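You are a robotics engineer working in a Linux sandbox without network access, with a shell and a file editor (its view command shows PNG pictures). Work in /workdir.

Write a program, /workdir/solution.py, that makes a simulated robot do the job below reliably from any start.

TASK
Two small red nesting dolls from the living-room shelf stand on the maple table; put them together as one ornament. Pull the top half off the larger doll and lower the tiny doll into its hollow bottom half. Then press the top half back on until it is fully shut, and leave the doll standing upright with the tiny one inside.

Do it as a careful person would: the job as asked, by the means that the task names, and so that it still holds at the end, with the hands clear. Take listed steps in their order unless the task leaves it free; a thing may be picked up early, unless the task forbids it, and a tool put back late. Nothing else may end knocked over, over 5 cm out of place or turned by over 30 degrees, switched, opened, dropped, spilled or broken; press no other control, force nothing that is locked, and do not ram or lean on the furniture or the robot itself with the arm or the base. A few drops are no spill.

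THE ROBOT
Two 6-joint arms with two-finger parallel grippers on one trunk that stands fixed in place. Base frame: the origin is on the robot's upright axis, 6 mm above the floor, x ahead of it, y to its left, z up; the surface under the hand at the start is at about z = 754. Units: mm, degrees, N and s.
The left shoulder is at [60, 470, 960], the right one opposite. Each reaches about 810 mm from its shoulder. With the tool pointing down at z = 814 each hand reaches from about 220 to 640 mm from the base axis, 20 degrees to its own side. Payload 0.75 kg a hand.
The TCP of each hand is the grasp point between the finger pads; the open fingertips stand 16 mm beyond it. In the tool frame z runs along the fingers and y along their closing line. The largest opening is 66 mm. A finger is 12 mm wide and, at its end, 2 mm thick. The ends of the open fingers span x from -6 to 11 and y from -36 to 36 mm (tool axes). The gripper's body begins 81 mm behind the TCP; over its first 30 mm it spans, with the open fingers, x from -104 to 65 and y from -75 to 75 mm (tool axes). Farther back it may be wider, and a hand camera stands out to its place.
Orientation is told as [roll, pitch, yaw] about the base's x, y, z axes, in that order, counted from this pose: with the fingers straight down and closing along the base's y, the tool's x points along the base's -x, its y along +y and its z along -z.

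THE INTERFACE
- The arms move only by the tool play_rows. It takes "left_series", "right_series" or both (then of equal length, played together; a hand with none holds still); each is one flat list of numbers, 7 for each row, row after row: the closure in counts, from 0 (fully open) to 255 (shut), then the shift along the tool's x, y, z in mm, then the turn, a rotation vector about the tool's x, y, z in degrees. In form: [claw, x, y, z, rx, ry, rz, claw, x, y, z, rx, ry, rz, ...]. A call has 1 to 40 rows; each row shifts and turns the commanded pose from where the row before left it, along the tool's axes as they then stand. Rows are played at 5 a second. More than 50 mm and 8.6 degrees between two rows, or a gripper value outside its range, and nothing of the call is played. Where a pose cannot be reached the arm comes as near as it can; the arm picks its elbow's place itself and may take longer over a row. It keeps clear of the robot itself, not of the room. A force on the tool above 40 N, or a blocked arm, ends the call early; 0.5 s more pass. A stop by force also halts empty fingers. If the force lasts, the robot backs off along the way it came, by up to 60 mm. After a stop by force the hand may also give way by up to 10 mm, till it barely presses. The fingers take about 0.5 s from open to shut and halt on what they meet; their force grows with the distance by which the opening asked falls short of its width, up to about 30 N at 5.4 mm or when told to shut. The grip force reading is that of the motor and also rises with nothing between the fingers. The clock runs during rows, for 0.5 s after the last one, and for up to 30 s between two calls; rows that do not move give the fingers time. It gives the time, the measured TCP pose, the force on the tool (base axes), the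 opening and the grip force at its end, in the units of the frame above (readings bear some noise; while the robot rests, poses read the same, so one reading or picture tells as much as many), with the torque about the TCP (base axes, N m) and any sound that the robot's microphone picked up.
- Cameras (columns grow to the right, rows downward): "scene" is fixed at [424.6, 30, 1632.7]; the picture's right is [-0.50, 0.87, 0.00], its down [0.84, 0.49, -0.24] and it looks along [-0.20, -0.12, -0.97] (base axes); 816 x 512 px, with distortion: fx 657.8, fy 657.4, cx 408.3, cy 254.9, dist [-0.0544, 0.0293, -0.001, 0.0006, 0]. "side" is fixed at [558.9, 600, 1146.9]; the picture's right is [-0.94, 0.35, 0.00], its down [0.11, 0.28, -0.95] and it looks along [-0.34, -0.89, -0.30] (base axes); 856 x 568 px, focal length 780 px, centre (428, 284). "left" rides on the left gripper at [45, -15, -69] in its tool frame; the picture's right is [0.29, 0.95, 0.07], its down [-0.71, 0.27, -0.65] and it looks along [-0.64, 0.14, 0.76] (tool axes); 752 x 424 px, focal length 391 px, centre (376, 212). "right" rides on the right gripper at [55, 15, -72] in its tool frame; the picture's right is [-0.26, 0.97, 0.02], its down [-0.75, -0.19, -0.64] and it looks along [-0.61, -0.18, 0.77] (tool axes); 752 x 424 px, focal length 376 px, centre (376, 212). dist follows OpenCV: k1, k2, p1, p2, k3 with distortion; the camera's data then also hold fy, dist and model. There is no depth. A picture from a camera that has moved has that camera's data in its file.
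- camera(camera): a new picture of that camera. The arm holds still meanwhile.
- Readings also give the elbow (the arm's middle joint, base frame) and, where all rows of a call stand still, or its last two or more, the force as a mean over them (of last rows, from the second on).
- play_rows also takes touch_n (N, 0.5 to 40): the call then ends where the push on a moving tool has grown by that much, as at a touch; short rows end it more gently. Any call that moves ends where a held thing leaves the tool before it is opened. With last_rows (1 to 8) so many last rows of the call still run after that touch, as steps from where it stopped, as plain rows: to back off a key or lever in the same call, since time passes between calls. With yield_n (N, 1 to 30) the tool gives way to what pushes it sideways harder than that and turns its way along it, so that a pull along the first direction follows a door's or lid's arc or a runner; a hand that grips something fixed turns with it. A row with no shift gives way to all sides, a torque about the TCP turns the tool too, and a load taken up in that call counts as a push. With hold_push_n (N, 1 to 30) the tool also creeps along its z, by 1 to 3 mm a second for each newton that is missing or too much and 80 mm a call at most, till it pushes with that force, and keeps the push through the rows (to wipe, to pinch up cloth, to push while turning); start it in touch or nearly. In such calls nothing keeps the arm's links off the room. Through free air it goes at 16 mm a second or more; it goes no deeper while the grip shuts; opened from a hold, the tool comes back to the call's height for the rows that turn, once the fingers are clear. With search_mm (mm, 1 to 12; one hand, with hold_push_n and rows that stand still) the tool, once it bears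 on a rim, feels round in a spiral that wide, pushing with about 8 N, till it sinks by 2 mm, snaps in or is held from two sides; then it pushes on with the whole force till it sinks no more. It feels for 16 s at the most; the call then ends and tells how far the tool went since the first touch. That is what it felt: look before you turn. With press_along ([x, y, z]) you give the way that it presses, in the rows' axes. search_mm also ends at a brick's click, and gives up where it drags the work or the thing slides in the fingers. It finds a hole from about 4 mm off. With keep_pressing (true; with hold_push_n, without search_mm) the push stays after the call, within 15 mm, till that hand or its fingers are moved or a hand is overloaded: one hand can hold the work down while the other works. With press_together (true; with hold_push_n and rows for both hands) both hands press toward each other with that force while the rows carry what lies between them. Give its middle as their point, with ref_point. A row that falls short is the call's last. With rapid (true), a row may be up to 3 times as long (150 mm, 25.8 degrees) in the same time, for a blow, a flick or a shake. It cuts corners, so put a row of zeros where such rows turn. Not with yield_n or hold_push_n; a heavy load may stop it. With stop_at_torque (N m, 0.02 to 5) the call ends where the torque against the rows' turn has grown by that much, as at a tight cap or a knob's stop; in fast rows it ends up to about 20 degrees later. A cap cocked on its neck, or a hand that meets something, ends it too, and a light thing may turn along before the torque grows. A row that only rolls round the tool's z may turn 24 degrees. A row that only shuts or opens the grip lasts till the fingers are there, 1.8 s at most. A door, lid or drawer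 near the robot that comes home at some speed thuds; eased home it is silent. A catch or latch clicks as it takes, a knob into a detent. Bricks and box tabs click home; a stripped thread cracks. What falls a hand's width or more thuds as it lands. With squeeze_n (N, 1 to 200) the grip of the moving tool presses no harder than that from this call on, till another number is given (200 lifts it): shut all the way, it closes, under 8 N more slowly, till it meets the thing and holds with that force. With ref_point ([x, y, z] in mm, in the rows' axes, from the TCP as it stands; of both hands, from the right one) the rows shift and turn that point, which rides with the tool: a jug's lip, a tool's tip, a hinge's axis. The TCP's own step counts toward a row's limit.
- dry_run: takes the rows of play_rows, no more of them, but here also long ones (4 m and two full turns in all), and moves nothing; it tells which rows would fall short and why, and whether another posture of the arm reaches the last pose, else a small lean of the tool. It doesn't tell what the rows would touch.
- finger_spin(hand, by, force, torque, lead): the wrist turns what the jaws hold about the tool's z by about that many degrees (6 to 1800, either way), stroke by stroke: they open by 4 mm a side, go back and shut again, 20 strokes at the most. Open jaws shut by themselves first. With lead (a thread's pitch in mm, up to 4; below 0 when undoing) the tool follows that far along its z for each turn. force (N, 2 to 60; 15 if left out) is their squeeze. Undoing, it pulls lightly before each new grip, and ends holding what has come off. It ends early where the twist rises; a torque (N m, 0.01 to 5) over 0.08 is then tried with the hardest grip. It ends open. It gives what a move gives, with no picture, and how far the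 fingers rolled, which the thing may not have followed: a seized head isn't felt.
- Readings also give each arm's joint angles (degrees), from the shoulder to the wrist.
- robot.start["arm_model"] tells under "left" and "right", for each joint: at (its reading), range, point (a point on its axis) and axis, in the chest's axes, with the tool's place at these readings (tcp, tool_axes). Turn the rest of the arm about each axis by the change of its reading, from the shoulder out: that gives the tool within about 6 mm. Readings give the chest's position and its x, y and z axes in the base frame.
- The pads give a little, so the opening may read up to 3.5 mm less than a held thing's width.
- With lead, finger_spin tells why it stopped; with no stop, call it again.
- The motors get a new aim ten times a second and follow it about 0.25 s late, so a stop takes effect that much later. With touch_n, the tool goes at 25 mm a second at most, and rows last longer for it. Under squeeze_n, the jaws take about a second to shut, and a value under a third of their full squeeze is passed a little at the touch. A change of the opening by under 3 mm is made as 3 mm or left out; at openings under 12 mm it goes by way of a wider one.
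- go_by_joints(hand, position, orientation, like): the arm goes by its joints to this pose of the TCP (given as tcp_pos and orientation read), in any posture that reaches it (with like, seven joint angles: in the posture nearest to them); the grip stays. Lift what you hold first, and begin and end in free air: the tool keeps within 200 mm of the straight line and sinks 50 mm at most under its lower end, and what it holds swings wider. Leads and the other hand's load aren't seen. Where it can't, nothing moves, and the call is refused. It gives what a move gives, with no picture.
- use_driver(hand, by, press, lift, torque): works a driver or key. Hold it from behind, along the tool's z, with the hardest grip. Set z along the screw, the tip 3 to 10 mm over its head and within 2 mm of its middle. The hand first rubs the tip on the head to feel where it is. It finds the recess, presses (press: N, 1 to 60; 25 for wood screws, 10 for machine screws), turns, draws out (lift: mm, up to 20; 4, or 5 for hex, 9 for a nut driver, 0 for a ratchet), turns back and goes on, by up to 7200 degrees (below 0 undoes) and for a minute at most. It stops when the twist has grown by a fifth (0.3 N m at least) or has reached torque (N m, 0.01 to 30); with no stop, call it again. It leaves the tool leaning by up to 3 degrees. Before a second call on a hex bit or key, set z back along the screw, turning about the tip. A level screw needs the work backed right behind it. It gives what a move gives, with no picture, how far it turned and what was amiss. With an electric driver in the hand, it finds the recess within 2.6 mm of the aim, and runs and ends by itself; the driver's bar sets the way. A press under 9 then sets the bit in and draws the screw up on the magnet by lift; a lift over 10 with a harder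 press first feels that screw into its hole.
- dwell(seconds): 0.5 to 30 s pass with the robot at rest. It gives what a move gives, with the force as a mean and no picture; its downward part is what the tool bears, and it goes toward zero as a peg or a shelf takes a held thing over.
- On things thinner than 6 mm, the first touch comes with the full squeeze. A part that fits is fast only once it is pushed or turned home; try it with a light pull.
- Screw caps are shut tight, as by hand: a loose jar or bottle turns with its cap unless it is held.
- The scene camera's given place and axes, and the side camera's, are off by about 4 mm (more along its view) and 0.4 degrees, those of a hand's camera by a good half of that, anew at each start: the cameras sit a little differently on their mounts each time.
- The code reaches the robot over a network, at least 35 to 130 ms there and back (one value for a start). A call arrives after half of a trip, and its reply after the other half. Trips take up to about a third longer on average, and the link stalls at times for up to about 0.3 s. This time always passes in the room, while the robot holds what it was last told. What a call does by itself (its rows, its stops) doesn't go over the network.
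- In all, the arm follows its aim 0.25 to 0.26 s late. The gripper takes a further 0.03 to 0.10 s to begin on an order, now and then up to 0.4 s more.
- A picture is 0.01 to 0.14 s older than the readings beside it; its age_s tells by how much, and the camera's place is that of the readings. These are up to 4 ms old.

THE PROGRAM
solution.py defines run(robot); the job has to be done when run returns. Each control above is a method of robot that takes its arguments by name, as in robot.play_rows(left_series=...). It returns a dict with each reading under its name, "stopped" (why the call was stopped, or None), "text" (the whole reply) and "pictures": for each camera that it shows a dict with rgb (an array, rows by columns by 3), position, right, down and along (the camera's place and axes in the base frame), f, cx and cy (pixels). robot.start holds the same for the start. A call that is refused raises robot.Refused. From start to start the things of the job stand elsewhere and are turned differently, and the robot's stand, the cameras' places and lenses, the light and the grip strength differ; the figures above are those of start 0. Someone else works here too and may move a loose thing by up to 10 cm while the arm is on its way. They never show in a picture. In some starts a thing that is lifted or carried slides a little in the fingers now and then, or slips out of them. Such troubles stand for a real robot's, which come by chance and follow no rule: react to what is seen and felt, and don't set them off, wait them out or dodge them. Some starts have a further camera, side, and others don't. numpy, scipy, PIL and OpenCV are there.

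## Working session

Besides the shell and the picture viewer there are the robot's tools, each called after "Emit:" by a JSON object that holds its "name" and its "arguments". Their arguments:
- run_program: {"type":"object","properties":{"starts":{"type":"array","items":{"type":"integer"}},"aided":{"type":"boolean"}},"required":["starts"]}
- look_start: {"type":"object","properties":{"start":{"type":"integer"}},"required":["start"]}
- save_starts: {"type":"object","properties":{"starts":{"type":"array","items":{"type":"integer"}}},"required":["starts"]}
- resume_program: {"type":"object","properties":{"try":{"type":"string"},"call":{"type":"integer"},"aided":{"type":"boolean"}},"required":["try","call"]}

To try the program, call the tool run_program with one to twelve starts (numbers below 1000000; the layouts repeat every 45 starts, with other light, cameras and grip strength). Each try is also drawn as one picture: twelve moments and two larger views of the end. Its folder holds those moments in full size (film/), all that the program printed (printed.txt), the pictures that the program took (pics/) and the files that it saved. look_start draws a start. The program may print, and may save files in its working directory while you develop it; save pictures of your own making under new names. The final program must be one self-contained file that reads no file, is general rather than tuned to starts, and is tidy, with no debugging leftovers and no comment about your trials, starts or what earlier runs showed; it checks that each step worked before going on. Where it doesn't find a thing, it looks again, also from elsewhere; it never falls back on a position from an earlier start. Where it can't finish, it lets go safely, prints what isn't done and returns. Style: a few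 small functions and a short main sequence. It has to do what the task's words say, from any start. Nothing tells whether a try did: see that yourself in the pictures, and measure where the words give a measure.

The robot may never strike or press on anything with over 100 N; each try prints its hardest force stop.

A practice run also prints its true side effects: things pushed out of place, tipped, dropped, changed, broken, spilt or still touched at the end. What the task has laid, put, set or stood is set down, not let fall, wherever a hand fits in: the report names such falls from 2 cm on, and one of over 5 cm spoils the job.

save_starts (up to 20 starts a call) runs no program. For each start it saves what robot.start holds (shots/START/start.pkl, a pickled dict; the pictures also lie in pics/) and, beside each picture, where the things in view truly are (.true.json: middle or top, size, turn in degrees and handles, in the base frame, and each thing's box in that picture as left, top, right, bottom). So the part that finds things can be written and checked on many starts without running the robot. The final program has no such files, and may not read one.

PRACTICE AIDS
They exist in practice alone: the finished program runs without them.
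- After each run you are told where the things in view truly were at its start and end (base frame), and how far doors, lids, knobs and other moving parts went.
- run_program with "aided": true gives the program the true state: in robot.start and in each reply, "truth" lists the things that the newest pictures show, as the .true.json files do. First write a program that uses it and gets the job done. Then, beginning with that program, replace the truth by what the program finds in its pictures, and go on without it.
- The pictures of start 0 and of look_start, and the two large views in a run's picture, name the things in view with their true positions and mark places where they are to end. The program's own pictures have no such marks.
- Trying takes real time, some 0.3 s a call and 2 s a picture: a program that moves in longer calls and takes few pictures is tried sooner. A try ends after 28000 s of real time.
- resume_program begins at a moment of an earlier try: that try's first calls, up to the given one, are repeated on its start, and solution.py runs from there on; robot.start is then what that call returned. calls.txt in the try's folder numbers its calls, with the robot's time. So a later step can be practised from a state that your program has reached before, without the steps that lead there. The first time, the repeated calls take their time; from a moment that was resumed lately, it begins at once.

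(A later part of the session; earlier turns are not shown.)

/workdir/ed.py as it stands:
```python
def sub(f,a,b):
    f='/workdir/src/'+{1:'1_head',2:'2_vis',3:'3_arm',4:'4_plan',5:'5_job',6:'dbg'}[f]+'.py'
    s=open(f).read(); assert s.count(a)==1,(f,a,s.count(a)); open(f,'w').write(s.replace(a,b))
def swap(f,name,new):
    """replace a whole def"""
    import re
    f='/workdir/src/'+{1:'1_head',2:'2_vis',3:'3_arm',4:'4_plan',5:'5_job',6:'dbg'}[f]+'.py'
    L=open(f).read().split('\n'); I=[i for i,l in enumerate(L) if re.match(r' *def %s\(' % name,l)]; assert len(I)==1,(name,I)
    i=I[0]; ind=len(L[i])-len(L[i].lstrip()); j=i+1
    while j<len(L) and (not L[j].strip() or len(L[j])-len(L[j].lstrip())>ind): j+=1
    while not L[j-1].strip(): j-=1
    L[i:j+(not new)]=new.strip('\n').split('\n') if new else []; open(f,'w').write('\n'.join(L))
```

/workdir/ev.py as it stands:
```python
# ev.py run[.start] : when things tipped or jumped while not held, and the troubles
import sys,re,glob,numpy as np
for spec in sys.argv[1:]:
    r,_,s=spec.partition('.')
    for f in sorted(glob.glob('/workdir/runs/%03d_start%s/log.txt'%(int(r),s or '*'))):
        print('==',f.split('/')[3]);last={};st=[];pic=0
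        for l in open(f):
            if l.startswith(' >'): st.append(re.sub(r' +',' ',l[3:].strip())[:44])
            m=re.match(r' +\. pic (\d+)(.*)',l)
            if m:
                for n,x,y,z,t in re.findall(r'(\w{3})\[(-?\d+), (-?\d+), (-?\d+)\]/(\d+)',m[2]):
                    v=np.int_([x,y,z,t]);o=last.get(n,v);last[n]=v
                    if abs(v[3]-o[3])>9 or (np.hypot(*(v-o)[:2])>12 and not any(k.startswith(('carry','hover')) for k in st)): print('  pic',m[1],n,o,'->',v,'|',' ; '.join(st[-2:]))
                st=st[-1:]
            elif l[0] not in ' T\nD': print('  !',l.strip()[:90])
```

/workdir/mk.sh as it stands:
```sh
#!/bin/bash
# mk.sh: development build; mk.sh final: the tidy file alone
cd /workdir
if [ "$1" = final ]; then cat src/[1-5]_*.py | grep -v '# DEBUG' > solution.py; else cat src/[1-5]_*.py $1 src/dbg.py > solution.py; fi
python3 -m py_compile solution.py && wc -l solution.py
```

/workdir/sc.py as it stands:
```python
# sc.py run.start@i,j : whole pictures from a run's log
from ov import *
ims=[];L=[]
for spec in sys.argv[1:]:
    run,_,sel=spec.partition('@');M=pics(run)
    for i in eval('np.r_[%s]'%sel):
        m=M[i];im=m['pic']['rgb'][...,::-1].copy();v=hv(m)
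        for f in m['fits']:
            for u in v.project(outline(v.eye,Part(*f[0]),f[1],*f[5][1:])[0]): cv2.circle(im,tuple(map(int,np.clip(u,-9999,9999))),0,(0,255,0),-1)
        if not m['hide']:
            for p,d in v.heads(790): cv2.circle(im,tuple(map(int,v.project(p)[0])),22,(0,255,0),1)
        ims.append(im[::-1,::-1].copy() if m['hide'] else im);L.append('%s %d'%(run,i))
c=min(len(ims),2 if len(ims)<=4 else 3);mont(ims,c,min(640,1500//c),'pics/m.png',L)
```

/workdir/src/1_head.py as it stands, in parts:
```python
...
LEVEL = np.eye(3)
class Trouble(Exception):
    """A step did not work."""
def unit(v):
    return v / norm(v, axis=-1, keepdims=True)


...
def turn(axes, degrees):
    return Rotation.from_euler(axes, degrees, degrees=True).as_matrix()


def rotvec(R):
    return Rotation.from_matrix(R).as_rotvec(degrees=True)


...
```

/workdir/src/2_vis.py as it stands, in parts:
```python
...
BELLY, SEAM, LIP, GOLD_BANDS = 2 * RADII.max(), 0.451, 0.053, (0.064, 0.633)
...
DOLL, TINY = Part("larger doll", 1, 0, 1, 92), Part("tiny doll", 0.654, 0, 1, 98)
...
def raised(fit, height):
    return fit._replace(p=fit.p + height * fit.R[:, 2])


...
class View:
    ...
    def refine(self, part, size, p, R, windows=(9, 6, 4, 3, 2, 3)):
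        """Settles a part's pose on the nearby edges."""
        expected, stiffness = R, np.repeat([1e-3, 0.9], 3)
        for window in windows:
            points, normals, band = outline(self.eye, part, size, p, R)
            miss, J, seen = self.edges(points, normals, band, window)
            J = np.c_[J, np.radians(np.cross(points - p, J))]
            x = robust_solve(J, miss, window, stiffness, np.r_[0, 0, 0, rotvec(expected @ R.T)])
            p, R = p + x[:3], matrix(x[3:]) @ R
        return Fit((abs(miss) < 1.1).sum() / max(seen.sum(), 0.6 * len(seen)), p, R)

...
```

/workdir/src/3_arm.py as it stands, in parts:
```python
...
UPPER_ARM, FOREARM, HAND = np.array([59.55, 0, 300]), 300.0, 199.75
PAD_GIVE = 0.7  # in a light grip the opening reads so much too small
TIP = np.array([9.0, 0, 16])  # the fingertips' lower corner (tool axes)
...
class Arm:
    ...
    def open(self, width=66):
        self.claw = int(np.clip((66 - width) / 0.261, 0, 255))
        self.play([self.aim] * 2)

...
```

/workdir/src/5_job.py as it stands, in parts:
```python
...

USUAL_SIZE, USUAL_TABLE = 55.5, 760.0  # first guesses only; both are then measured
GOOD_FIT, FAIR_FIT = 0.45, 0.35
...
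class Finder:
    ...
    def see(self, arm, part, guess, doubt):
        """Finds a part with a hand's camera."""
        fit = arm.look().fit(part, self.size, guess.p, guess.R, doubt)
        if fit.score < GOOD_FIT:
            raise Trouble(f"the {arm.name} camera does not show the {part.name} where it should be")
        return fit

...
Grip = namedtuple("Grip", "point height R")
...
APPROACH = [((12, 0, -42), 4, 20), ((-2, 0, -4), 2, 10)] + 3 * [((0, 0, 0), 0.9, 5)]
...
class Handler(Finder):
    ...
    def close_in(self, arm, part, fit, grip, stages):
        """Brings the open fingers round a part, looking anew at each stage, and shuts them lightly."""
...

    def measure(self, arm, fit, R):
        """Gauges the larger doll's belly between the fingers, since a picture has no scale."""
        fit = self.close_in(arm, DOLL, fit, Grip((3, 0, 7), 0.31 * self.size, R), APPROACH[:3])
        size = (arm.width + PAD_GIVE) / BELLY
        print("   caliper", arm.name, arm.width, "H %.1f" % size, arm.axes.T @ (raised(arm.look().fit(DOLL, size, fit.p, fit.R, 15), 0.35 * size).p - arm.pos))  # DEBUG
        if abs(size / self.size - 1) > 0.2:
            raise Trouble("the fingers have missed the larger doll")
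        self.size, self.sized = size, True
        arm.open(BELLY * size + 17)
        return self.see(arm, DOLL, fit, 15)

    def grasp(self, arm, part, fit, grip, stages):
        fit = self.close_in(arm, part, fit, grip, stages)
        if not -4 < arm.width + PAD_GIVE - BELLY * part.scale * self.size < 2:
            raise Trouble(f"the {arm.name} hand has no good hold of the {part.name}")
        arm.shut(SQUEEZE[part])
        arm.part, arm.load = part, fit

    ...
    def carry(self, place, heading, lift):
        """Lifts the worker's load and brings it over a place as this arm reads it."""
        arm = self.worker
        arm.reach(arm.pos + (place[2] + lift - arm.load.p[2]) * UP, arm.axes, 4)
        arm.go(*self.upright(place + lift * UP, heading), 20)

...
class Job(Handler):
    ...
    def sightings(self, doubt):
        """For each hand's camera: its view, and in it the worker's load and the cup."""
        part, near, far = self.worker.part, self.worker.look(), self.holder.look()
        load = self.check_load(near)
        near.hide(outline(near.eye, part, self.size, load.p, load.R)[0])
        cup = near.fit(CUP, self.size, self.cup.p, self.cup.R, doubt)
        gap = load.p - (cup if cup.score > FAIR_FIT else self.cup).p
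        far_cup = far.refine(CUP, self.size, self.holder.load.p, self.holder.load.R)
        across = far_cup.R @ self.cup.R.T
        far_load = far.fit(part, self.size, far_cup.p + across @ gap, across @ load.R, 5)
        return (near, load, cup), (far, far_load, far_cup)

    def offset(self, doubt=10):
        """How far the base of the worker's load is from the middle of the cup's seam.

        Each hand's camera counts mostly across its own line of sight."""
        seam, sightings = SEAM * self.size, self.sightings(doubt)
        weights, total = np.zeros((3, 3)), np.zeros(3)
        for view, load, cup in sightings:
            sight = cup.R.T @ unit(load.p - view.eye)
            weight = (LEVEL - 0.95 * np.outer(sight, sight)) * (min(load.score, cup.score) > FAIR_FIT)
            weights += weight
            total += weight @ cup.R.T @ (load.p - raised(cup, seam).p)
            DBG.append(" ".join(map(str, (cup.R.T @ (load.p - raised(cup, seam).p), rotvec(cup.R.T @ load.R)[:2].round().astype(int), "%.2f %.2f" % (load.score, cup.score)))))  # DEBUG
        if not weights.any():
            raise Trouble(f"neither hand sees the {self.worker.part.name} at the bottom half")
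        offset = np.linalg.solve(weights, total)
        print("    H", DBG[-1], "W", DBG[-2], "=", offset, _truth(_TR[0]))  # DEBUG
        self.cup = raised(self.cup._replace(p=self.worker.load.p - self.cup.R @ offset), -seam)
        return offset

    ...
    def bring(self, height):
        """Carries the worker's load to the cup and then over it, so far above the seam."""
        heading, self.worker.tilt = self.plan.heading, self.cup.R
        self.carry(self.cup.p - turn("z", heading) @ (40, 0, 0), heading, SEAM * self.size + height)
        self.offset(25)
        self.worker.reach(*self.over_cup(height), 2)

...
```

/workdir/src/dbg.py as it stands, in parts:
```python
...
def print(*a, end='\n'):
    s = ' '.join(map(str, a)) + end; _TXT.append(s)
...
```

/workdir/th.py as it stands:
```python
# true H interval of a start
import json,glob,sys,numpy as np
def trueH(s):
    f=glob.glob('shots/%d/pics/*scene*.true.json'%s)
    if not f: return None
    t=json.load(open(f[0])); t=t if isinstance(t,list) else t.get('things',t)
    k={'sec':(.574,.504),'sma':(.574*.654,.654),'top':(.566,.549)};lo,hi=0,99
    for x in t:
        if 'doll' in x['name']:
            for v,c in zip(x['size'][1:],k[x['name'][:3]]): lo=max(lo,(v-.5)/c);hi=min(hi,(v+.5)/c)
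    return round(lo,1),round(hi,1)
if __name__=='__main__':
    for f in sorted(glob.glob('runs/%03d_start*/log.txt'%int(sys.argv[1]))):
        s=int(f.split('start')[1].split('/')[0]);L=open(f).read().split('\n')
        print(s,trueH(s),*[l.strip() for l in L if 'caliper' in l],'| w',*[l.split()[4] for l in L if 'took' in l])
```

View /workdir/pics/m.png

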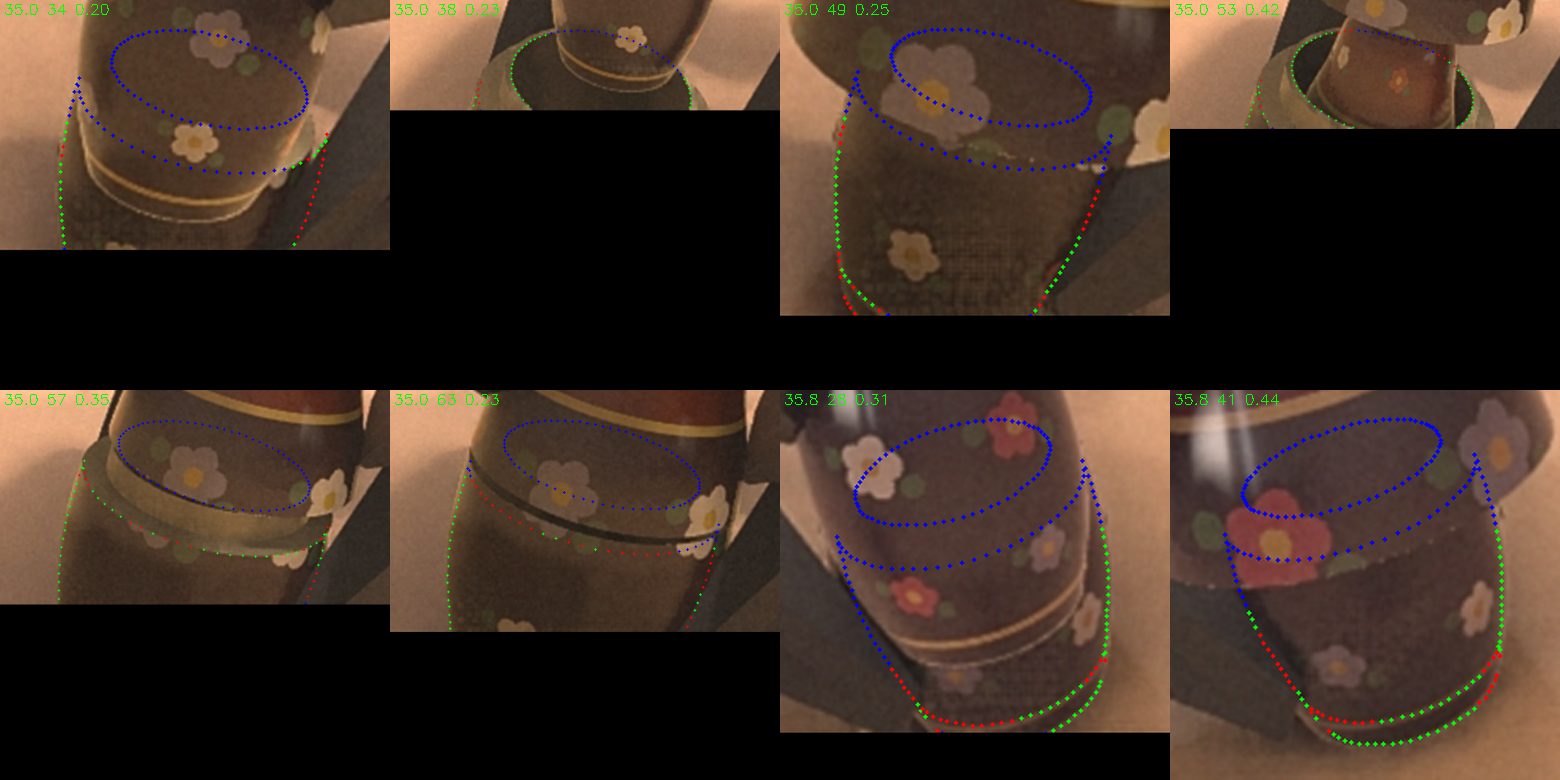

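```bash
cd /workdir && python3 - <<'E'
from ed import *
sub(2,"max(seen.sum(), 0.6 * len(seen))","max(seen.sum(), min(0.6 * len(seen), 75))")
sub(5,"""        Each hand's camera counts mostly across its own line of sight.\"\"\"
        seam, sightings = SEAM * self.size, self.sightings(doubt)
        weights, total = np.zeros((3, 3)), np.zeros(3)
        for view, load, cup in sightings:
            sight = cup.R.T @ unit(load.p - view.eye)
            weight = (LEVEL - 0.95 * np.outer(sight, sight)) * (min(load.score, cup.score) > FAIR_FIT)
            weights += weight
            total += weight @ cup.R.T @ (load.p - raised(cup, seam).p)
""","""        Each camera counts mostly across its line of sight; the last estimate fills in the rest.\"\"\"
        seam, sightings = SEAM * self.size, self.sightings(doubt)
        weights = LEVEL * (2.2 / doubt) ** 2
        total = weights @ self.cup.R.T @ (self.worker.load.p - raised(self.cup, seam).p)
        for view, load, cup in sightings:
            sight = cup.R.T @ unit(load.p - view.eye)
            weight = LEVEL - 0.98 * np.outer(sight, sight)
            weights += weight
            total += weight @ cup.R.T @ (load.p - raised(cup, seam).p)
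""")
sub(5,"""            DBG.append(" ".join(map(str, (cup.R.T @ (load.p - raised(cup, seam).p), rotvec(cup.R.T @ load.R)[:2].round().astype(int), "%.2f %.2f" % (load.score, cup.score)))))  # DEBUG
        if not weights.any():
            raise Trouble(f"neither hand sees the {self.worker.part.name} at the bottom half")
""","")
sub(5,"""        return (near, load, cup), (far, far_load, far_cup)
""","""        for a, b in ((load, cup), (far_load, far_cup)): DBG.append(" ".join(map(str, (b.R.T @ (a.p - raised(b, SEAM * self.size).p), rotvec(b.R.T @ a.R)[:2].round().astype(int), "%.2f %.2f" % (a.score, b.score)))))  # DEBUG
        sightings = [(view, *fits) for view, *fits in ((near, load, cup), (far, far_load, far_cup))
                     if all(fit.score > FAIR_FIT for fit in fits)]
        if not sightings:
            raise Trouble(f"neither hand sees the {part.name} at the bottom half")
        return sightings
""")
sub(5,"""        heading, self.worker.tilt = self.plan.heading, self.cup.R
        self.carry(self.cup.p - turn("z", heading) @ (40, 0, 0), heading, SEAM * self.size + height)
""","""        before, self.worker.tilt = turn("z", self.plan.holder_heading) @ (48, 0, 0), self.cup.R
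        self.carry(self.cup.p + before, self.plan.heading, SEAM * self.size + height)
""")
swap(5,'measure','''
    def measure(self, arm, fit, R):
        """Gauges the larger doll's belly between the fingers' pads, since a picture has no scale."""
        for _ in range(3):
            fit = self.close_in(arm, DOLL, fit, Grip((4, 0, 11), 0.33 * self.size, R), APPROACH[2 * self.sized:3])
            change = (arm.width + PAD_GIVE) / BELLY - self.size
            print("   caliper", arm.name, arm.width, "H %.1f" % (self.size + change))  # DEBUG
            if abs(change) > 10:
                break
            self.size, self.sized = self.size + change, True
            arm.open(BELLY * self.size + 17)
            fit = self.see(arm, DOLL, fit, 15)
            if abs(change) < 2.5:
                return fit
        self.size, self.sized = USUAL_SIZE, False
        raise Trouble("the fingers have missed the larger doll")
''')
sub(3,"PAD_GIVE = 0.7","PAD_GIVE = 0.5")
sub(5,"if not -4 < arm.width","print('   light', part.name, '%.1f' % (arm.width + PAD_GIVE - BELLY * part.scale * self.size))  # DEBUG\n        if not -3.5 < arm.width")
sub(5,"USUAL_SIZE, USUAL_TABLE = 55.5","USUAL_SIZE, USUAL_TABLE = 55.0")
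E
python3 t_cup.py 34.1 34.3 35.0 35.4 35.8 35.39 | sed 's/|[^|]*|/|/'; ./mk.sh
```

```text
34.1 far 1 | s 0.65-0.65 d -0.6±0.0 x 1.4/1.4
34.1 tiny 2 | s 0.63-0.71 d 0.6±0.1 x 1.1/1.3
34.1 high 1 | s 0.63-0.63 d 0.9±0.0 x 1.4/1.4
34.1 low 1 | s 0.61-0.61 d -2.8±0.0 x 0.5/0.5
34.3 far 2 | s 0.54-0.59 d -3.6±0.2 x 2.2/3.2
34.3 tiny 3 | s 0.79-0.84 d -0.2±0.3 x 1.9/2.5
34.3 high 4 | s 0.64-0.77 d -0.8±0.5 x 1.2/1.4
34.3 low 6 | s 0.47-0.50 d -4.3±2.1 x 2.0/2.5
35.0 far 2 | s 0.32-0.41 d -5.4±13.2 x 3.2/4.6
35.0 tiny 3 | s 0.19-0.36 d -1.0±0.8 x 0.4/0.5
35.0 high 4 | s 0.28-0.77 d -1.6±0.3 x 0.5/0.9
35.0 low 6 | s 0.33-0.56 d -2.9±3.4 x 1.2/2.1
35.4 far 2 | s 0.76-0.77 d -0.4±0.6 x 0.9/1.0
35.4 tiny 2 | s 0.77-0.82 d 1.0±0.3 x 0.6/0.7
35.4 high 3 | s 0.62-0.64 d 0.8±0.3 x 0.5/0.7
35.4 low 6 | s 0.56-0.68 d -3.0±0.7 x 0.6/1.0
35.8 far 3 | s 0.51-0.67 d -14.4±5.0 x 2.4/2.7
35.8 tiny 2 | s 0.35-0.51 d 1.7±2.5 x 1.0/1.1
35.8 high 11 | s 0.57-0.82 d 1.4±0.9 x 0.6/1.2
35.8 low 1 | s 0.41-0.41 d -8.4±0.0 x 1.6/1.6
35.39 far 2 | s 0.65-0.68 d -0.2±4.5 x 1.2/1.8
35.39 tiny 2 | s 0.77-0.84 d 0.2±0.2 x 1.0/1.1
35.39 high 4 | s 0.56-0.68 d -0.4±0.8 x 0.9/1.0
35.39 low 17 | s 0.52-0.63 d -0.6±1.5 x 0.9/1.5
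1155 solution.py
```

Emit:
{"name": "run_program", "arguments": {"starts": [1,0,7,8,33], "aided": true}}

```text
start 1: the program ran to its end; ended at 197 s after 132 calls; force stops 0; side effects: none; picture: runs/036_start1/film.png
truly, at the start (base frame, mm): second smallest nesting doll middle [508.0, -58.0, 773.0], turned 72.0 degrees; smallest nesting doll middle [468.0, -21.0, 777.0], turned -59.0 degrees; top of the second smallest nesting doll middle [508.0, -58.0, 798.0], turned 72.0 degrees; poetry book middle [613.0, -391.0, 794.0], turned 46.0 degrees; travel book middle [613.0, -391.0, 773.0], turned 59.0 degrees
truly, at the end (base frame, mm): second smallest nesting doll middle [511.0, -56.0, 773.0], turned 73.0 degrees; smallest nesting doll middle [467.0, -27.0, 769.0], turned 37.0 degrees; poetry book middle [613.0, -391.0, 794.0], turned 46.0 degrees; travel book middle [613.0, -391.0, 773.0], turned 59.0 degrees; top of the second smallest nesting doll middle [557.0, 19.0, 775.0], turned 75.0 degrees

start 0: the program ran to its end; ended at 256 s after 203 calls; force stops 0; side effects: none; picture: runs/036_start0/film.png
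truly, at the start (base frame, mm): second smallest nesting doll middle [480.0, -5.0, 769.0], turned 69.0 degrees; smallest nesting doll middle [337.0, -116.0, 774.0], turned 68.0 degrees; top of the second smallest nesting doll middle [480.0, -5.0, 797.0], turned 69.0 degrees; tumbler middle [672.0, 242.0, 800.0], turned 128.0 degrees
truly, at the end (base frame, mm): second smallest nesting doll middle [480.0, -5.0, 769.0], turned 67.0 degrees; smallest nesting doll middle [479.0, -7.0, 778.0], turned 31.0 degrees; top of the second smallest nesting doll middle [480.0, -5.0, 797.0], turned 67.0 degrees; poetry book middle [628.0, -303.0, 787.0], turned 65.0 degrees; travel book middle [628.0, -303.0, 766.0], turned 77.0 degrees; tumbler middle [672.0, 242.0, 800.0], turned 128.0 degrees
pop 70.8; snap 220.3; done

start 7: the program ran to its end; ended at 397 s after 324 calls; force stops 1, the hardest at 40 N; side effects: none; picture: runs/036_start7/film.png
truly, at the start (base frame, mm): second smallest nesting doll middle [501.0, 92.0, 777.0], turned 90.0 degrees; smallest nesting doll middle [436.0, 24.0, 781.0], turned 151.0 degrees; top of the second smallest nesting doll middle [501.0, 92.0, 802.0], turned 90.0 degrees
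truly, at the end (base frame, mm): second smallest nesting doll middle [505.0, 90.0, 777.0], turned 88.0 degrees; smallest nesting doll middle [506.0, 89.0, 785.0], turned 147.0 degrees; top of the second smallest nesting doll middle [505.0, 90.0, 802.0], turned 85.0 degrees; poetry book middle [642.0, -280.0, 797.0], turned 101.0 degrees; travel book middle [642.0, -280.0, 776.0], turned 114.0 degrees; tumbler middle [695.0, 341.0, 810.0], turned 57.0 degrees
pop 87.4; snap 91.8; pop 92.9; pop 271.0; the right arm was stopped: stopped in row 2 (right hand): the force on the tool passed its limit at 40 N (the readings are from after the stop) (hand on the other arm); snap 359.9; done

start 8: the program ran to its end; ended at 230 s after 141 calls; force stops 0; side effects: none; picture: runs/036_start8/film.png
truly, at the start (base frame, mm): second smallest nesting doll middle [439.0, -27.0, 768.0], turned 79.0 degrees; smallest nesting doll middle [306.0, -121.0, 773.0], turned 137.0 degrees; top of the second smallest nesting doll middle [439.0, -27.0, 796.0], turned 79.0 degrees; poetry book middle [563.0, -354.0, 787.0], turned 102.0 degrees; travel book middle [563.0, -354.0, 766.0], turned 115.0 degrees; tea timer middle [692.0, 147.0, 816.0], turned 87.0 degrees; tumbler middle [633.0, 266.0, 800.0], turned 124.0 degrees
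truly, at the end (base frame, mm): second smallest nesting doll middle [462.0, -103.0, 768.0], turned 80.0 degrees; smallest nesting doll middle [306.0, -121.0, 773.0], turned 137.0 degrees; top of the second smallest nesting doll middle [415.0, -119.0, 770.0], turned 76.0 degrees; poetry book middle [563.0, -354.0, 787.0], turned 102.0 degrees; travel book middle [563.0, -354.0, 766.0], turned 115.0 degrees; tumbler middle [633.0, 266.0, 800.0], turned 124.0 degrees; mug middle [605.0, 411.0, 801.0], turned 175.0 degrees; mug middle [574.0, 530.0, 801.0], turned 169.0 degrees; tea timer middle [692.0, 147.0, 816.0], turned 87.0 degrees
the right arm was stopped: stopped in row 4 (left hand): the held thing left the tool; the larger doll is not where it was; the larger doll is not where it was; the larger doll is not where it was; the larger doll is not where it was; the larger doll is not where it was; not done

start 33: the program ran to its end; ended at 292 s after 192 calls; force stops 0; side effects: nesting doll was pushed out of place; nesting doll is still touched; picture: runs/036_start33/film.png
truly, at the start (base frame, mm): second smallest nesting doll middle [573.0, -672.0, 778.0], turned 48.0 degrees; smallest nesting doll middle [570.0, -616.0, 782.0], turned 149.0 degrees; poetry book middle [457.0, -1043.0, 796.0], turned 58.0 degrees; travel book middle [457.0, -1044.0, 775.0], turned 71.0 degrees
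truly, at the end (base frame, mm): second smallest nesting doll middle [489.0, -80.0, 773.0], turned 118.0 degrees; smallest nesting doll middle [557.0, -578.0, 773.0], turned -127.0 degrees; top of the second smallest nesting doll middle [594.0, -625.0, 779.0], turned 108.0 degrees; tea timer middle [856.0, -686.0, 825.0], turned 44.0 degrees; tumbler middle [827.0, -521.0, 809.0], turned 1.0 degrees; poetry book middle [457.0, -1043.0, 796.0], turned 58.0 degrees; travel book middle [457.0, -1044.0, 775.0], turned 71.0 degrees; wooden tray middle [897.0, -965.0, 794.0], turned 51.0 degrees
pop 117.3; the tiny doll is not where it was; the tiny doll is not where it was; the tiny doll is not where it was; the tiny doll is not where it was; the tiny doll is not where it was; the tiny doll is not where it was; not done
```

```bash
cd /workdir && python3 th.py 36; grep -h light runs/036*/log.txt | awk '{printf "%s %s, ",$2,$4}'; python3 ev.py 36.1 36.7 36.8 36.33 | uniq | head -50; ./L 36.1 'take left tiny' 60 | grep -v 'fit tiny doll 0.[0-4]' | cut -c1-130
```

```text
0 (59.9, 59.2) caliper left 32.9 H 58.2 caliper left 33.2 H 58.7 | w 31.3 32.2 19.8 31.3
1 (50.6, 51.2) caliper left 28.8 H 51.0 caliper left 28.8 H 51.0 | w 27.2 28.3
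33 (59.9, 60.1) caliper right 32.5 H 57.5 | w 31.1 31.9
7 (52.1, 51.9) caliper right 28.9 H 51.2 caliper right 28.9 H 51.2 | w 27.4 27.8 16.6 27.4 27.0
8 (57.4, 58.4) caliper right 32.4 H 57.3 | w 31.0 32.2
larger -1.3, larger -0.7, tiny -1.4, top -1.3, larger -0.8, larger 0.0, larger -0.6, larger 0.0, larger -0.8, larger 0.0, tiny -1.7, top -1.1, top -1.1, larger -0.7, larger 0.4, == 036_start1
  pic 5 sma [469 -22 778   7] -> [467 -27 769 100] | take left larger doll [511.7 -62.3 760.0] -7
  ! the tiny doll is not where it was
== 036_start7
  ! the right arm was stopped: stopped in row 2 (right hand): the force on the tool passed its
  ! done
== 036_start8
  ! the right arm was stopped: stopped in row 4 (left hand): the held thing left the tool; the
  pic 18 sec [437 -26 768   0] -> [ 462 -103  768    0] | pull ; recover
  pic 18 top [437 -26 796   1] -> [438 -26 811  13] | pull ; recover
  pic 19 top [438 -26 811  13] -> [437 -33 804  79] | recover
  pic 20 top [437 -33 804  79] -> [ 415 -119  770    0] | recover ; find larger doll tiny doll
  ! the larger doll is not where it was
  ! not done
== 036_start33
  pic 11 sma [ 570 -616  782    0] -> [ 557 -578  773  100] | set_down [500.0 -80.0 760.0] 75 ; carry [488.7 -82.4 762.0] 75 58
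  ! the tiny doll is not where it was
  ! not done
```

```bash
cd /workdir && ./L 36.1 'survey' 22 | cut -c1-130; ./L 36.1 'pull' | cut -c1-160 | head -30;  ./L 36.8 ' > pull' 24 | cut -c1-150; ./L 36.8 | grep -A3 -B3 -m1 '> pull'
```

```text
 survey [465 -24 15] [512 -62 24] lar [511 -62] tin [465 -24]
 plan 4.0 left [511.7 -62.3 760.0] -75 75
 > take left larger doll [511.7 -62.3 760.0] -75
 . l 2.0 [275.0 93.3 1063.9] w 66.1 F [0 0 0]
 . l 7.0 [492.1 13.0 855.7] w 66.1 F [-21 18 0]
 . pic 3 sec[508,-58,773]/0 sma[468,-21,777]/0 top[508,-58,798]/0
 . fit larger doll 0.79 [512.4 -64.8 741.2] moved [0.7 -2.5 -18.8] tilt [1.4 0.1] H 55.0
 . l 8.6 [492.1 12.9 855.7] w 49.0 F [-18 17 0]
 . l 11.6 [501.9 -27.7 797.8] w 49.0 F [4 -5 7]
 . l 12.7 [502.9 -26.2 797.3] w 49.0 F [5 -5 7]
 . l 13.7 [503.0 -26.1 797.2] w 49.0 F [14 -10 8]
 . l 14.7 [502.2 -25.6 797.3] w 49.0 F [14 -12 8]
 . l 15.7 [501.4 -25.5 797.3] w 49.0 F [-2 2 11]
 . l 16.7 [502.3 -25.8 797.8] w 49.0 F [-2 1 10]
 . l 17.7 [502.8 -25.4 797.7] w 49.0 F [-1 0 10]
 . l 18.7 [502.3 -25.8 797.5] w 49.0 F [0 -2 10]
 . l 19.7 [502.6 -25.7 797.4] w 49.0 F [10 -8 10]
 . l 20.7 [502.3 -25.8 797.3] w 49.0 F [3 -3 12]
 . pic 4 sec[508,-58,773]/0 sma[469,-22,778]/7 top[508,-58,798]/0
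 . fit larger doll 0.80 [506.3 -68.8 749.7] moved [-6.1 -4.0 8.5] tilt [2.1 0.7] H 55.0
 . l 23.2 [503.4 -58.5 773.1] w 49.0 F [-19 21 10]
 . l 24.6 [502.1 -63.0 777.3] w 49.0 F [-8 8 -5]
 > pull
 HEARD snap 96.3
 HEARD pop 98.9
 H [-0.6 4.5 4.2] [2 -2] 0.38 0.46 W [-1.5 0.3 8.4] [3 1] 0.82 0.61 = [-1.7 0.3 6.0] sec[511,-56,773]/0 sma[467,-27,769]/100 top[510,-56,806]/0
 survey
 > set_down [556.7 15.7 760.0] -75
 > carry [551.3 19.1 754.0] -75 48
 > find tiny doll
 survey [548 15 24] [458 -39 12] top [548 15] tin [458 -38]
 > take right tiny doll [458.3 -38.5 760.0] -25
the tiny doll is not where it was
 > recover
 > find tiny doll
 survey [548 15 24] [458 -38 12] top [548 15] tin [458 -38]
 > take right tiny doll [458.2 -38.5 760.0] 75
Traceback (most recent call last):
 File "solution.py",line 1152,in run
 try: _run(_Robot(robot))
 ~~~~^^^^^^^^^^^^^^^
 File "solution.py",line 1094,in run
 job.nest_tiny()
 ~~~~~~~~~~~~~^^
 File "solution.py",line 1002,in nest_tiny
 self.fetch(TINY,self.plan.heading)
 ~~~~~~~~~~^^^^^^^^^^^^^^^^^^^^^^^^^
 File "solution.py",line 901,in fetch
 self.take(self.worker,part,place,self.heading_for(part,place,liked)[1])
 ~~~~~~~~~^^^^^^^^^^^^^^^^^^^^^^^^^^^^^^^^^^^^^^^^^^^^^^^^^^^^^^^^^^^^^^^^^^^
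 File "solution.py",line 1114,in <lambda>
 old = getattr(cls,name); setattr(cls,name,lambda s,*a,**k: fn(old,s,*a,**k))
the right arm was stopped: stopped in row 4 (left hand): the held thing left the tool; the commanded pose is now the measured one
 > recover
 . pic 18 sec[462,-103,768]/0 sma[306,-121,773]/0 top[438,-26,811]/13
 . l 73.0 [430.4 -16.7 768.0] w 15.0 F [3 -3 0]
 . l 75.6 [435.5 1.6 812.0] w 14.8 F [13 -14 -14]
 . l 77.2 [428.2 17.2 860.6] w 15.0 F [11 -13 -10]
 . l 78.8 [427.6 17.1 894.3] w 15.0 F [-1 1 -8]
 . l 85.0 [300.4 281.9 992.7] w 15.0 F [7 -6 -3]
 . pic 19 sec[462,-103,768]/0 sma[306,-121,773]/0 top[437,-33,804]/79
 . r 86.3 [443.0 -30.1 818.8] w 44.6 F [3 2 0]
 . r 88.7 [440.2 -47.4 852.2] w 44.6 F [11 10 -9]
 . r 90.5 [434.2 -65.0 895.2] w 44.6 F [10 10 -7]
 . r 91.5 [434.2 -64.6 895.7] w 44.6 F [2 1 0]
 . r 96.7 [298.8 -281.5 992.3] w 44.6 F [7 6 -2]
 . r 97.7 [299.9 -281.5 992.3] w 44.6 F [5 4 3]
 light larger doll 0.4
 took H 57.3 w 32.2 bias [-4.8 10.3 -11.0]
 H [0.2 -0.8 0.3] [1 0] 0.52 0.42 W [-1.8 -2.6 -1.6] [0 2] 0.65 0.52 = [-0.6 -0.9 -0.9] sec[437,-26,768]/0 sma[306,-121,773]/0 top[437,-26,796]/1
 > pull
the right arm was stopped: stopped in row 4 (left hand): the held thing left the tool; the commanded pose is now the measured one
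 > recover
 > find larger doll tiny doll
```

```bash
cd /workdir && ./L 36.33 'survey' 3 | cut -c1-130;./L 36.33 'took' 22 | cut -c1-130; ./L 36.33 'pull' | cut -c1-160 | head -24
```

```text
 survey [571 -675 28] [568 -613 18] lar [571 -674] tin [568 -612]
 plan 13.1 right [500.0 -80.0 760.0] 75 -75
 > take right larger doll [571.4 -674.9 760.0] 5
 took H 57.5 w 31.1 bias [-11.3 -2.4 2.0]
 > set_down [500.0 -80.0 760.0] 75
 > carry [488.7 -82.4 762.0] 75 58
 . r 58.1 [557.4 -678.2 866.3] w 31.1 F [3 -2 -10]
 . r 65.2 [484.6 -87.2 854.7] w 31.1 F [-14 -9 4]
 . pic 11 sec[485,-81,823]/2 sma[557,-578,773]/100 top[486,-81,851]/2
 . fit larger doll 0.93 [483.3 -84.2 808.8] moved [-0.6 0.7 0.0] tilt [0.4 1.8] H 57.5
 . held [30.4 -0.6 34.6] [-1.9 -0.4] 31.1
 . r 67.4 [488.6 -88.9 808.2] w 31.1 F [-6 -5 6]
 . r 68.8 [485.9 -86.8 808.6] w 31.1 F [14 8 -11]
 . r 69.9 [488.2 -87.6 810.9] w 31.1 F [1 2 -9]
 . r 70.9 [487.8 -87.5 811.4] w 31.1 F [11 7 -10]
 . r 71.9 [487.7 -86.9 813.0] w 31.1 F [4 1 -8]
 . r 72.9 [488.3 -87.0 814.3] w 31.1 F [6 4 -9]
 . r 73.9 [489.5 -87.5 816.2] w 31.1 F [-7 -3 -2]
 . r 75.5 [487.8 -86.9 806.1] w 31.1 F [2 0 6]
 . r 76.5 [487.9 -86.7 802.8] w 31.1 F [-12 -6 6]
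 . r 77.5 [488.7 -86.2 803.0] w 31.1 F [-9 -3 2]
 . r 78.4 [489.2 -87.6 796.4] w 31.1 F [-5 -4 6]
 . r 79.4 [489.4 -85.7 797.9] w 31.1 F [-1 -1 -1]
 . r 80.8 [488.6 -87.1 791.1] w 31.1 F [-11 -5 7]
 . r 81.8 [489.1 -86.8 790.1] w 31.1 F [-8 -7 6]
 > pull
 HEARD pop 117.3
 H [0.2 -2.8 14.9] [0 1] 0.54 0.80 W [-1.2 -0.0 13.5] [-1 4] 0.78 0.71 = [-1.0 0.0 13.9] sec[489,-79,772]/2 sma[557,-578,773]/100 top[489,-79,814]/1
 survey [553 -564 17] tin [553 -564]
 > set_down [601.4 -622.9 760.0] 65
 > carry [586.5 -625.0 756.9] 65 48
 > find tiny doll
 survey [592 -617 27] [553 -564 17] top [591 -617] tin [553 -564]
 > take right tiny doll [553.2 -564.1 760.0] 60
the tiny doll is not where it was
 > recover
 > find tiny doll
 survey [592 -617 27] [553 -564 17] top [592 -617] tin [553 -564]
 > take right tiny doll [553.1 -564.4 760.0] 60
the tiny doll is not where it was
 > recover
 > find tiny doll
 survey [592 -617 27] [553 -564 17] top [591 -617] tin [553 -564]
 > take right tiny doll [553.2 -564.3 760.0] 60
the tiny doll is not where it was
 > recover
 > find tiny doll
 survey [592 -617 27] [553 -564 18] top [592 -617] tin [553 -564]
 > take right tiny doll [553.1 -564.3 760.0] 60
```

```bash
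cd /workdir && grep -n -B3 -A2 -m1 'left the tool' runs/036_start8/calls.txt | cut -c1-260; head -3 runs/036_start8/calls.txt | cut -c1-200; ./L 36.8 'take left larger' 28 | cut -c1-120 | tail -16; ./L 36.1 'take right larger' 60 | cut -c1-120 | tail -42 | grep -v 'pic'; python3 sc.py 36.8@14,15,16,17,18,19
```

```text
1 0.3 s camera
2 2.1 s play_rows
3 6.7 s play_rows
 . fit larger doll 0.26 [461.7 -41.5 774.1] moved [-14.8 -31.5 -3.1] tilt [114.3 30.5] H 57.3
 . fit larger doll 0.20 [441.8 -25.1 787.5] moved [-17.9 -31.8 10.3] tilt [94.7 52.3] H 57.3
 . fit larger doll 0.28 [443.0 -25.7 766.0] moved [6.2 -38.6 -11.2] tilt [66.1 70.2] H 57.3
 . fit larger doll 0.34 [436.4 -34.4 785.6] moved [22.5 -41.1 8.4] tilt [45.9 85.5] H 57.3
 . fit larger doll 0.22 [417.2 -31.9 786.7] moved [20.1 -21.9 9.5] tilt [23.9 91.9] H 57.3
 . l 45.0 [416.7 42.8 858.0] w 50.0 F [-1 0 5]
 . l 50.8 [426.7 17.1 793.5] w 50.0 F [2 -3 6]
 . pic 11 sec[437,-26,768]/0 sma[306,-121,773]/0 top[437,-26,796]/0
 . fit larger doll 0.68 [431.1 -21.6 747.4] moved [-7.1 7.5 -8.0] tilt [2.4 -0.8] H 57.3
 . l 53.1 [427.3 -14.2 773.4] w 50.0 F [-10 12 8]
 . pic 12 sec[437,-26,768]/0 sma[306,-121,773]/0 top[437,-26,796]/0
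 . fit larger doll 0.55 [432.2 -22.9 749.4] moved [1.1 -1.4 2.0] tilt [2.5 -1.2] H 57.3
 . l 54.5 [428.7 -16.2 772.1] w 50.0 F [-4 7 0]
 . l 55.5 [429.4 -16.5 771.5] w 50.0 F [-4 6 0]
 . l 56.5 [429.2 -16.8 771.1] w 50.0 F [-12 10 10]
 . pic 13 sec[437,-26,768]/0 sma[306,-121,773]/0 top[437,-26,796]/0
 . r 84.5 [491.5 -106.0 786.7] w 47.0 F [2 3 5]
 . fit larger doll 0.85 [493.5 -48.5 751.8] moved [-10.5 11.8 4.1] tilt [-3.0 -2.9] H 51.0
 . r 87.3 [488.7 -56.0 777.8] w 47.0 F [-10 -8 7]
 . fit larger doll 0.68 [497.9 -48.6 754.4] moved [4.4 -0.1 2.6] tilt [-3.4 -2.8] H 51.0
 . r 88.6 [494.6 -55.0 775.6] w 47.0 F [-12 -8 7]
 . fit larger doll 0.67 [498.0 -49.2 754.2] moved [0.1 -0.6 -0.2] tilt [-3.7 -2.7] H 51.0
 . r 91.4 [495.4 -55.4 775.1] w 28.8 F [-8 -4 6]
 light larger doll 0.0
 HEARD pop 92.4
 . r 92.4 [496.0 -54.9 775.5] w 28.3 F [-2 -2 4]
 took H 51.0 w 28.3 bias [-13.7 13.1 -5.8]
 . fit larger doll 0.54 [499.3 -48.1 754.6] moved [1.3 1.1 0.4] tilt [-3.3 -2.9] H 51.0
 . fit top half 0.60 [508.8 -59.0 777.3] moved [0.4 -0.4 0.1] tilt [2.2 0.0] H 51.0
 . held [12.0 0.5 17.8] [0.0 0.5] 27.2
 . fit top half 0.61 [508.7 -58.8 777.3] moved [-0.1 0.2 -0.0] tilt [2.4 0.1] H 51.0
 . held [12.1 0.4 17.6] [-0.0 0.8] 27.2
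 . fit bottom half 0.53 [510.9 -62.9 750.7] moved [2.1 -4.8 -3.6] tilt [0.5 1.1] H 51.0
 . fit top half 0.45 [499.6 -44.0 778.2] moved [3.6 -2.5 -2.5] tilt [-1.7 -3.5] H 51.0
 H [1.1 2.5 0.7] [0 -1] 0.45 0.59 W [-2.6 4.3 3.5] [2 -1] 0.61 0.53 = [-0.1 -0.2 1.1] sec[512,-58,774]/0 sma[467,-27,769
 > pull
 . r 94.9 [496.3 -54.8 775.4] w 28.3 F [-11 -8 7]
 HEARD snap 96.3
 . l 96.3 [505.9 -54.1 798.6] w 26.9 F [11 -11 -8]
 . r 97.3 [494.8 -52.8 775.4] w 28.3 F [-9 -4 10]
 HEARD pop 98.9
 . l 98.9 [508.8 -57.0 816.3] w 26.9 F [10 -8 -8]
 . r 99.9 [495.1 -52.9 775.2] w 28.3 F [-10 -7 8]
 . l 100.9 [505.6 -54.2 806.8] w 26.9 F [-21 19 5]
 . fit top half 0.82 [506.3 -56.6 785.2] moved [-0.5 0.7 -0.4] tilt [3.3 0.6] H 51.0
 . held [13.0 0.1 17.4] [0.2 0.8] 26.9
 . fit bottom half 0.61 [508.0 -56.4 753.9] moved [-0.6 1.3 0.6] tilt [0.7 -0.3] H 51.0
 . fit top half 0.38 [493.4 -49.3 783.2] moved [1.5 3.5 -4.2] tilt [-0.2 -4.0] H 51.0
 H [-0.6 4.5 4.2] [2 -2] 0.38 0.46 W [-1.5 0.3 8.4] [3 1] 0.82 0.61 = [-1.7 0.3 6.0] sec[511,-56,773]/0 sma[467,-27,769]
```

View /workdir/pics/m.png

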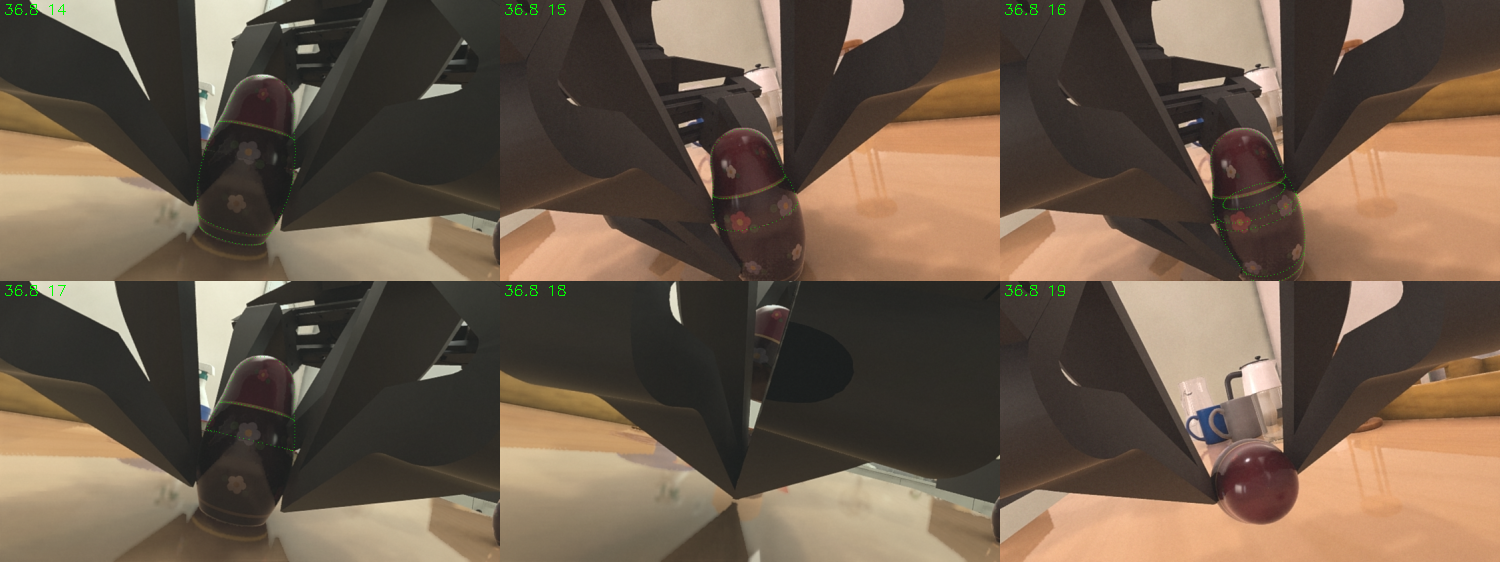

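```bash
cd /workdir && for f in runs/02[5-9]_start*/log.txt runs/03*_start*/log.txt; do awk -v f=$f '/> pull/{p=1;n=0;next} p&&/^      \. [lr] /{n++; z=z" "$6} p&&/HEARD pop|stopped/{printf "%s:%d ", substr(f,6,12), n; exit}' $f; done | sed 's/_start/./g; s/\/l*//g'; echo; grep -n 'pic 17' -A12 runs/036_start8/log.txt | grep '\. [lr] ' | cut -c1-140;  grep '> pull' -A8 runs/035_start8/log.txt | cut -c1-140; sed -n '48,56p' runs/036_start8/calls.txt; ls runs/036_start8
```

```text
028.2:2 028.5:2 030.0:2 030.2:1 030.5:2 030.6:1 031.10:1 031.3:1 031.33:1 031.5:2 031.7:2 031.8:2 031.9:3 034.1:1 035.0:2 035.8:1 036.0:1 036.1:3 036.33:0 036.7:2 036.8:8 
88-      . l 62.4 [430.9 -17.2 770.7] lead [-0.1  1.0 -0.5  0.0  0.4 -0.2] w 32.2 F [-12  14  14]
89-      . r 64.0 [440.6 -34.6 810.4] lead [ 0.1 -1.7  0.4  0.3  0.2  0.1] w 30.8 F [ 10  10 -10]
90-      . l 65.0 [431.5 -18.1 770.7] lead [ 0.2  1.3  0.7 -0.4 -0.3 -0.2] w 32.0 F [ 2 -1  6]
91-      . r 66.0 [441.2 -34.0 811.2] lead [-0.0 -0.1  0.0  0.3  0.2 -0.2] w 30.8 F [0 0 2]
92-      . l 67.1 [431.1 -17.9 770.8] lead [ 0.2  0.2  0.8 -0.1 -0.3 -0.9] w 32.0 F [ 6 -6  0]
93-      . r 68.0 [440.5 -33.1 812.0] lead [ 0.1 -0.9 -0.3  0.2  0.0 -0.1] w 30.8 F [ 0  0 -3]
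 > pull
      . l 72.4 [429.9 -17.5 770.5] lead [ 0.0  0.9 -0.3 -0.0  0.2  0.0] w 31.9 F [-7 10 10]
  HEARD pop 74.0
      . r 74.0 [440.7 -30.7 811.8] lead [ 0.1 -1.8  0.5  0.2  0.2 -0.3] w 30.8 F [  9   9 -10]
      . l 75.0 [429.1 -17.6 770.1] lead [-0.2  0.9 -0.4  0.1 -0.2 -0.1] w 31.9 F [-10   7   9]
      . r 76.0 [440.3 -30.8 817.5] lead [-0.1 -1.9  0.4  0.2 -0.1 -0.2] w 30.8 F [10 10 -7]
      . pic 19 sec[436, -27, 768]/0 sma[306, -121, 773]/0 top[436, -26, 813]/1
      . pic 20 sec[436, -27, 768]/0 sma[306, -121, 773]/0 top[436, -26, 813]/1
      . fit top half 0.85 [440.9 -26.9 797.3] moved [0.3 0.4 0.9] tilt [0.1 1.6] H 58.4
48 67.1 s play_rows
49 68.0 s play_rows
50 69.0 s play_rows
51 70.9 s play_rows
52 70.9 s camera
53 73.0 s play_rows
54 75.6 s play_rows
55 77.2 s play_rows
56 78.8 s play_rows
calls.txt
film
film.png
log.pkl
log.txt
pics
printed.txt
solution.py
```

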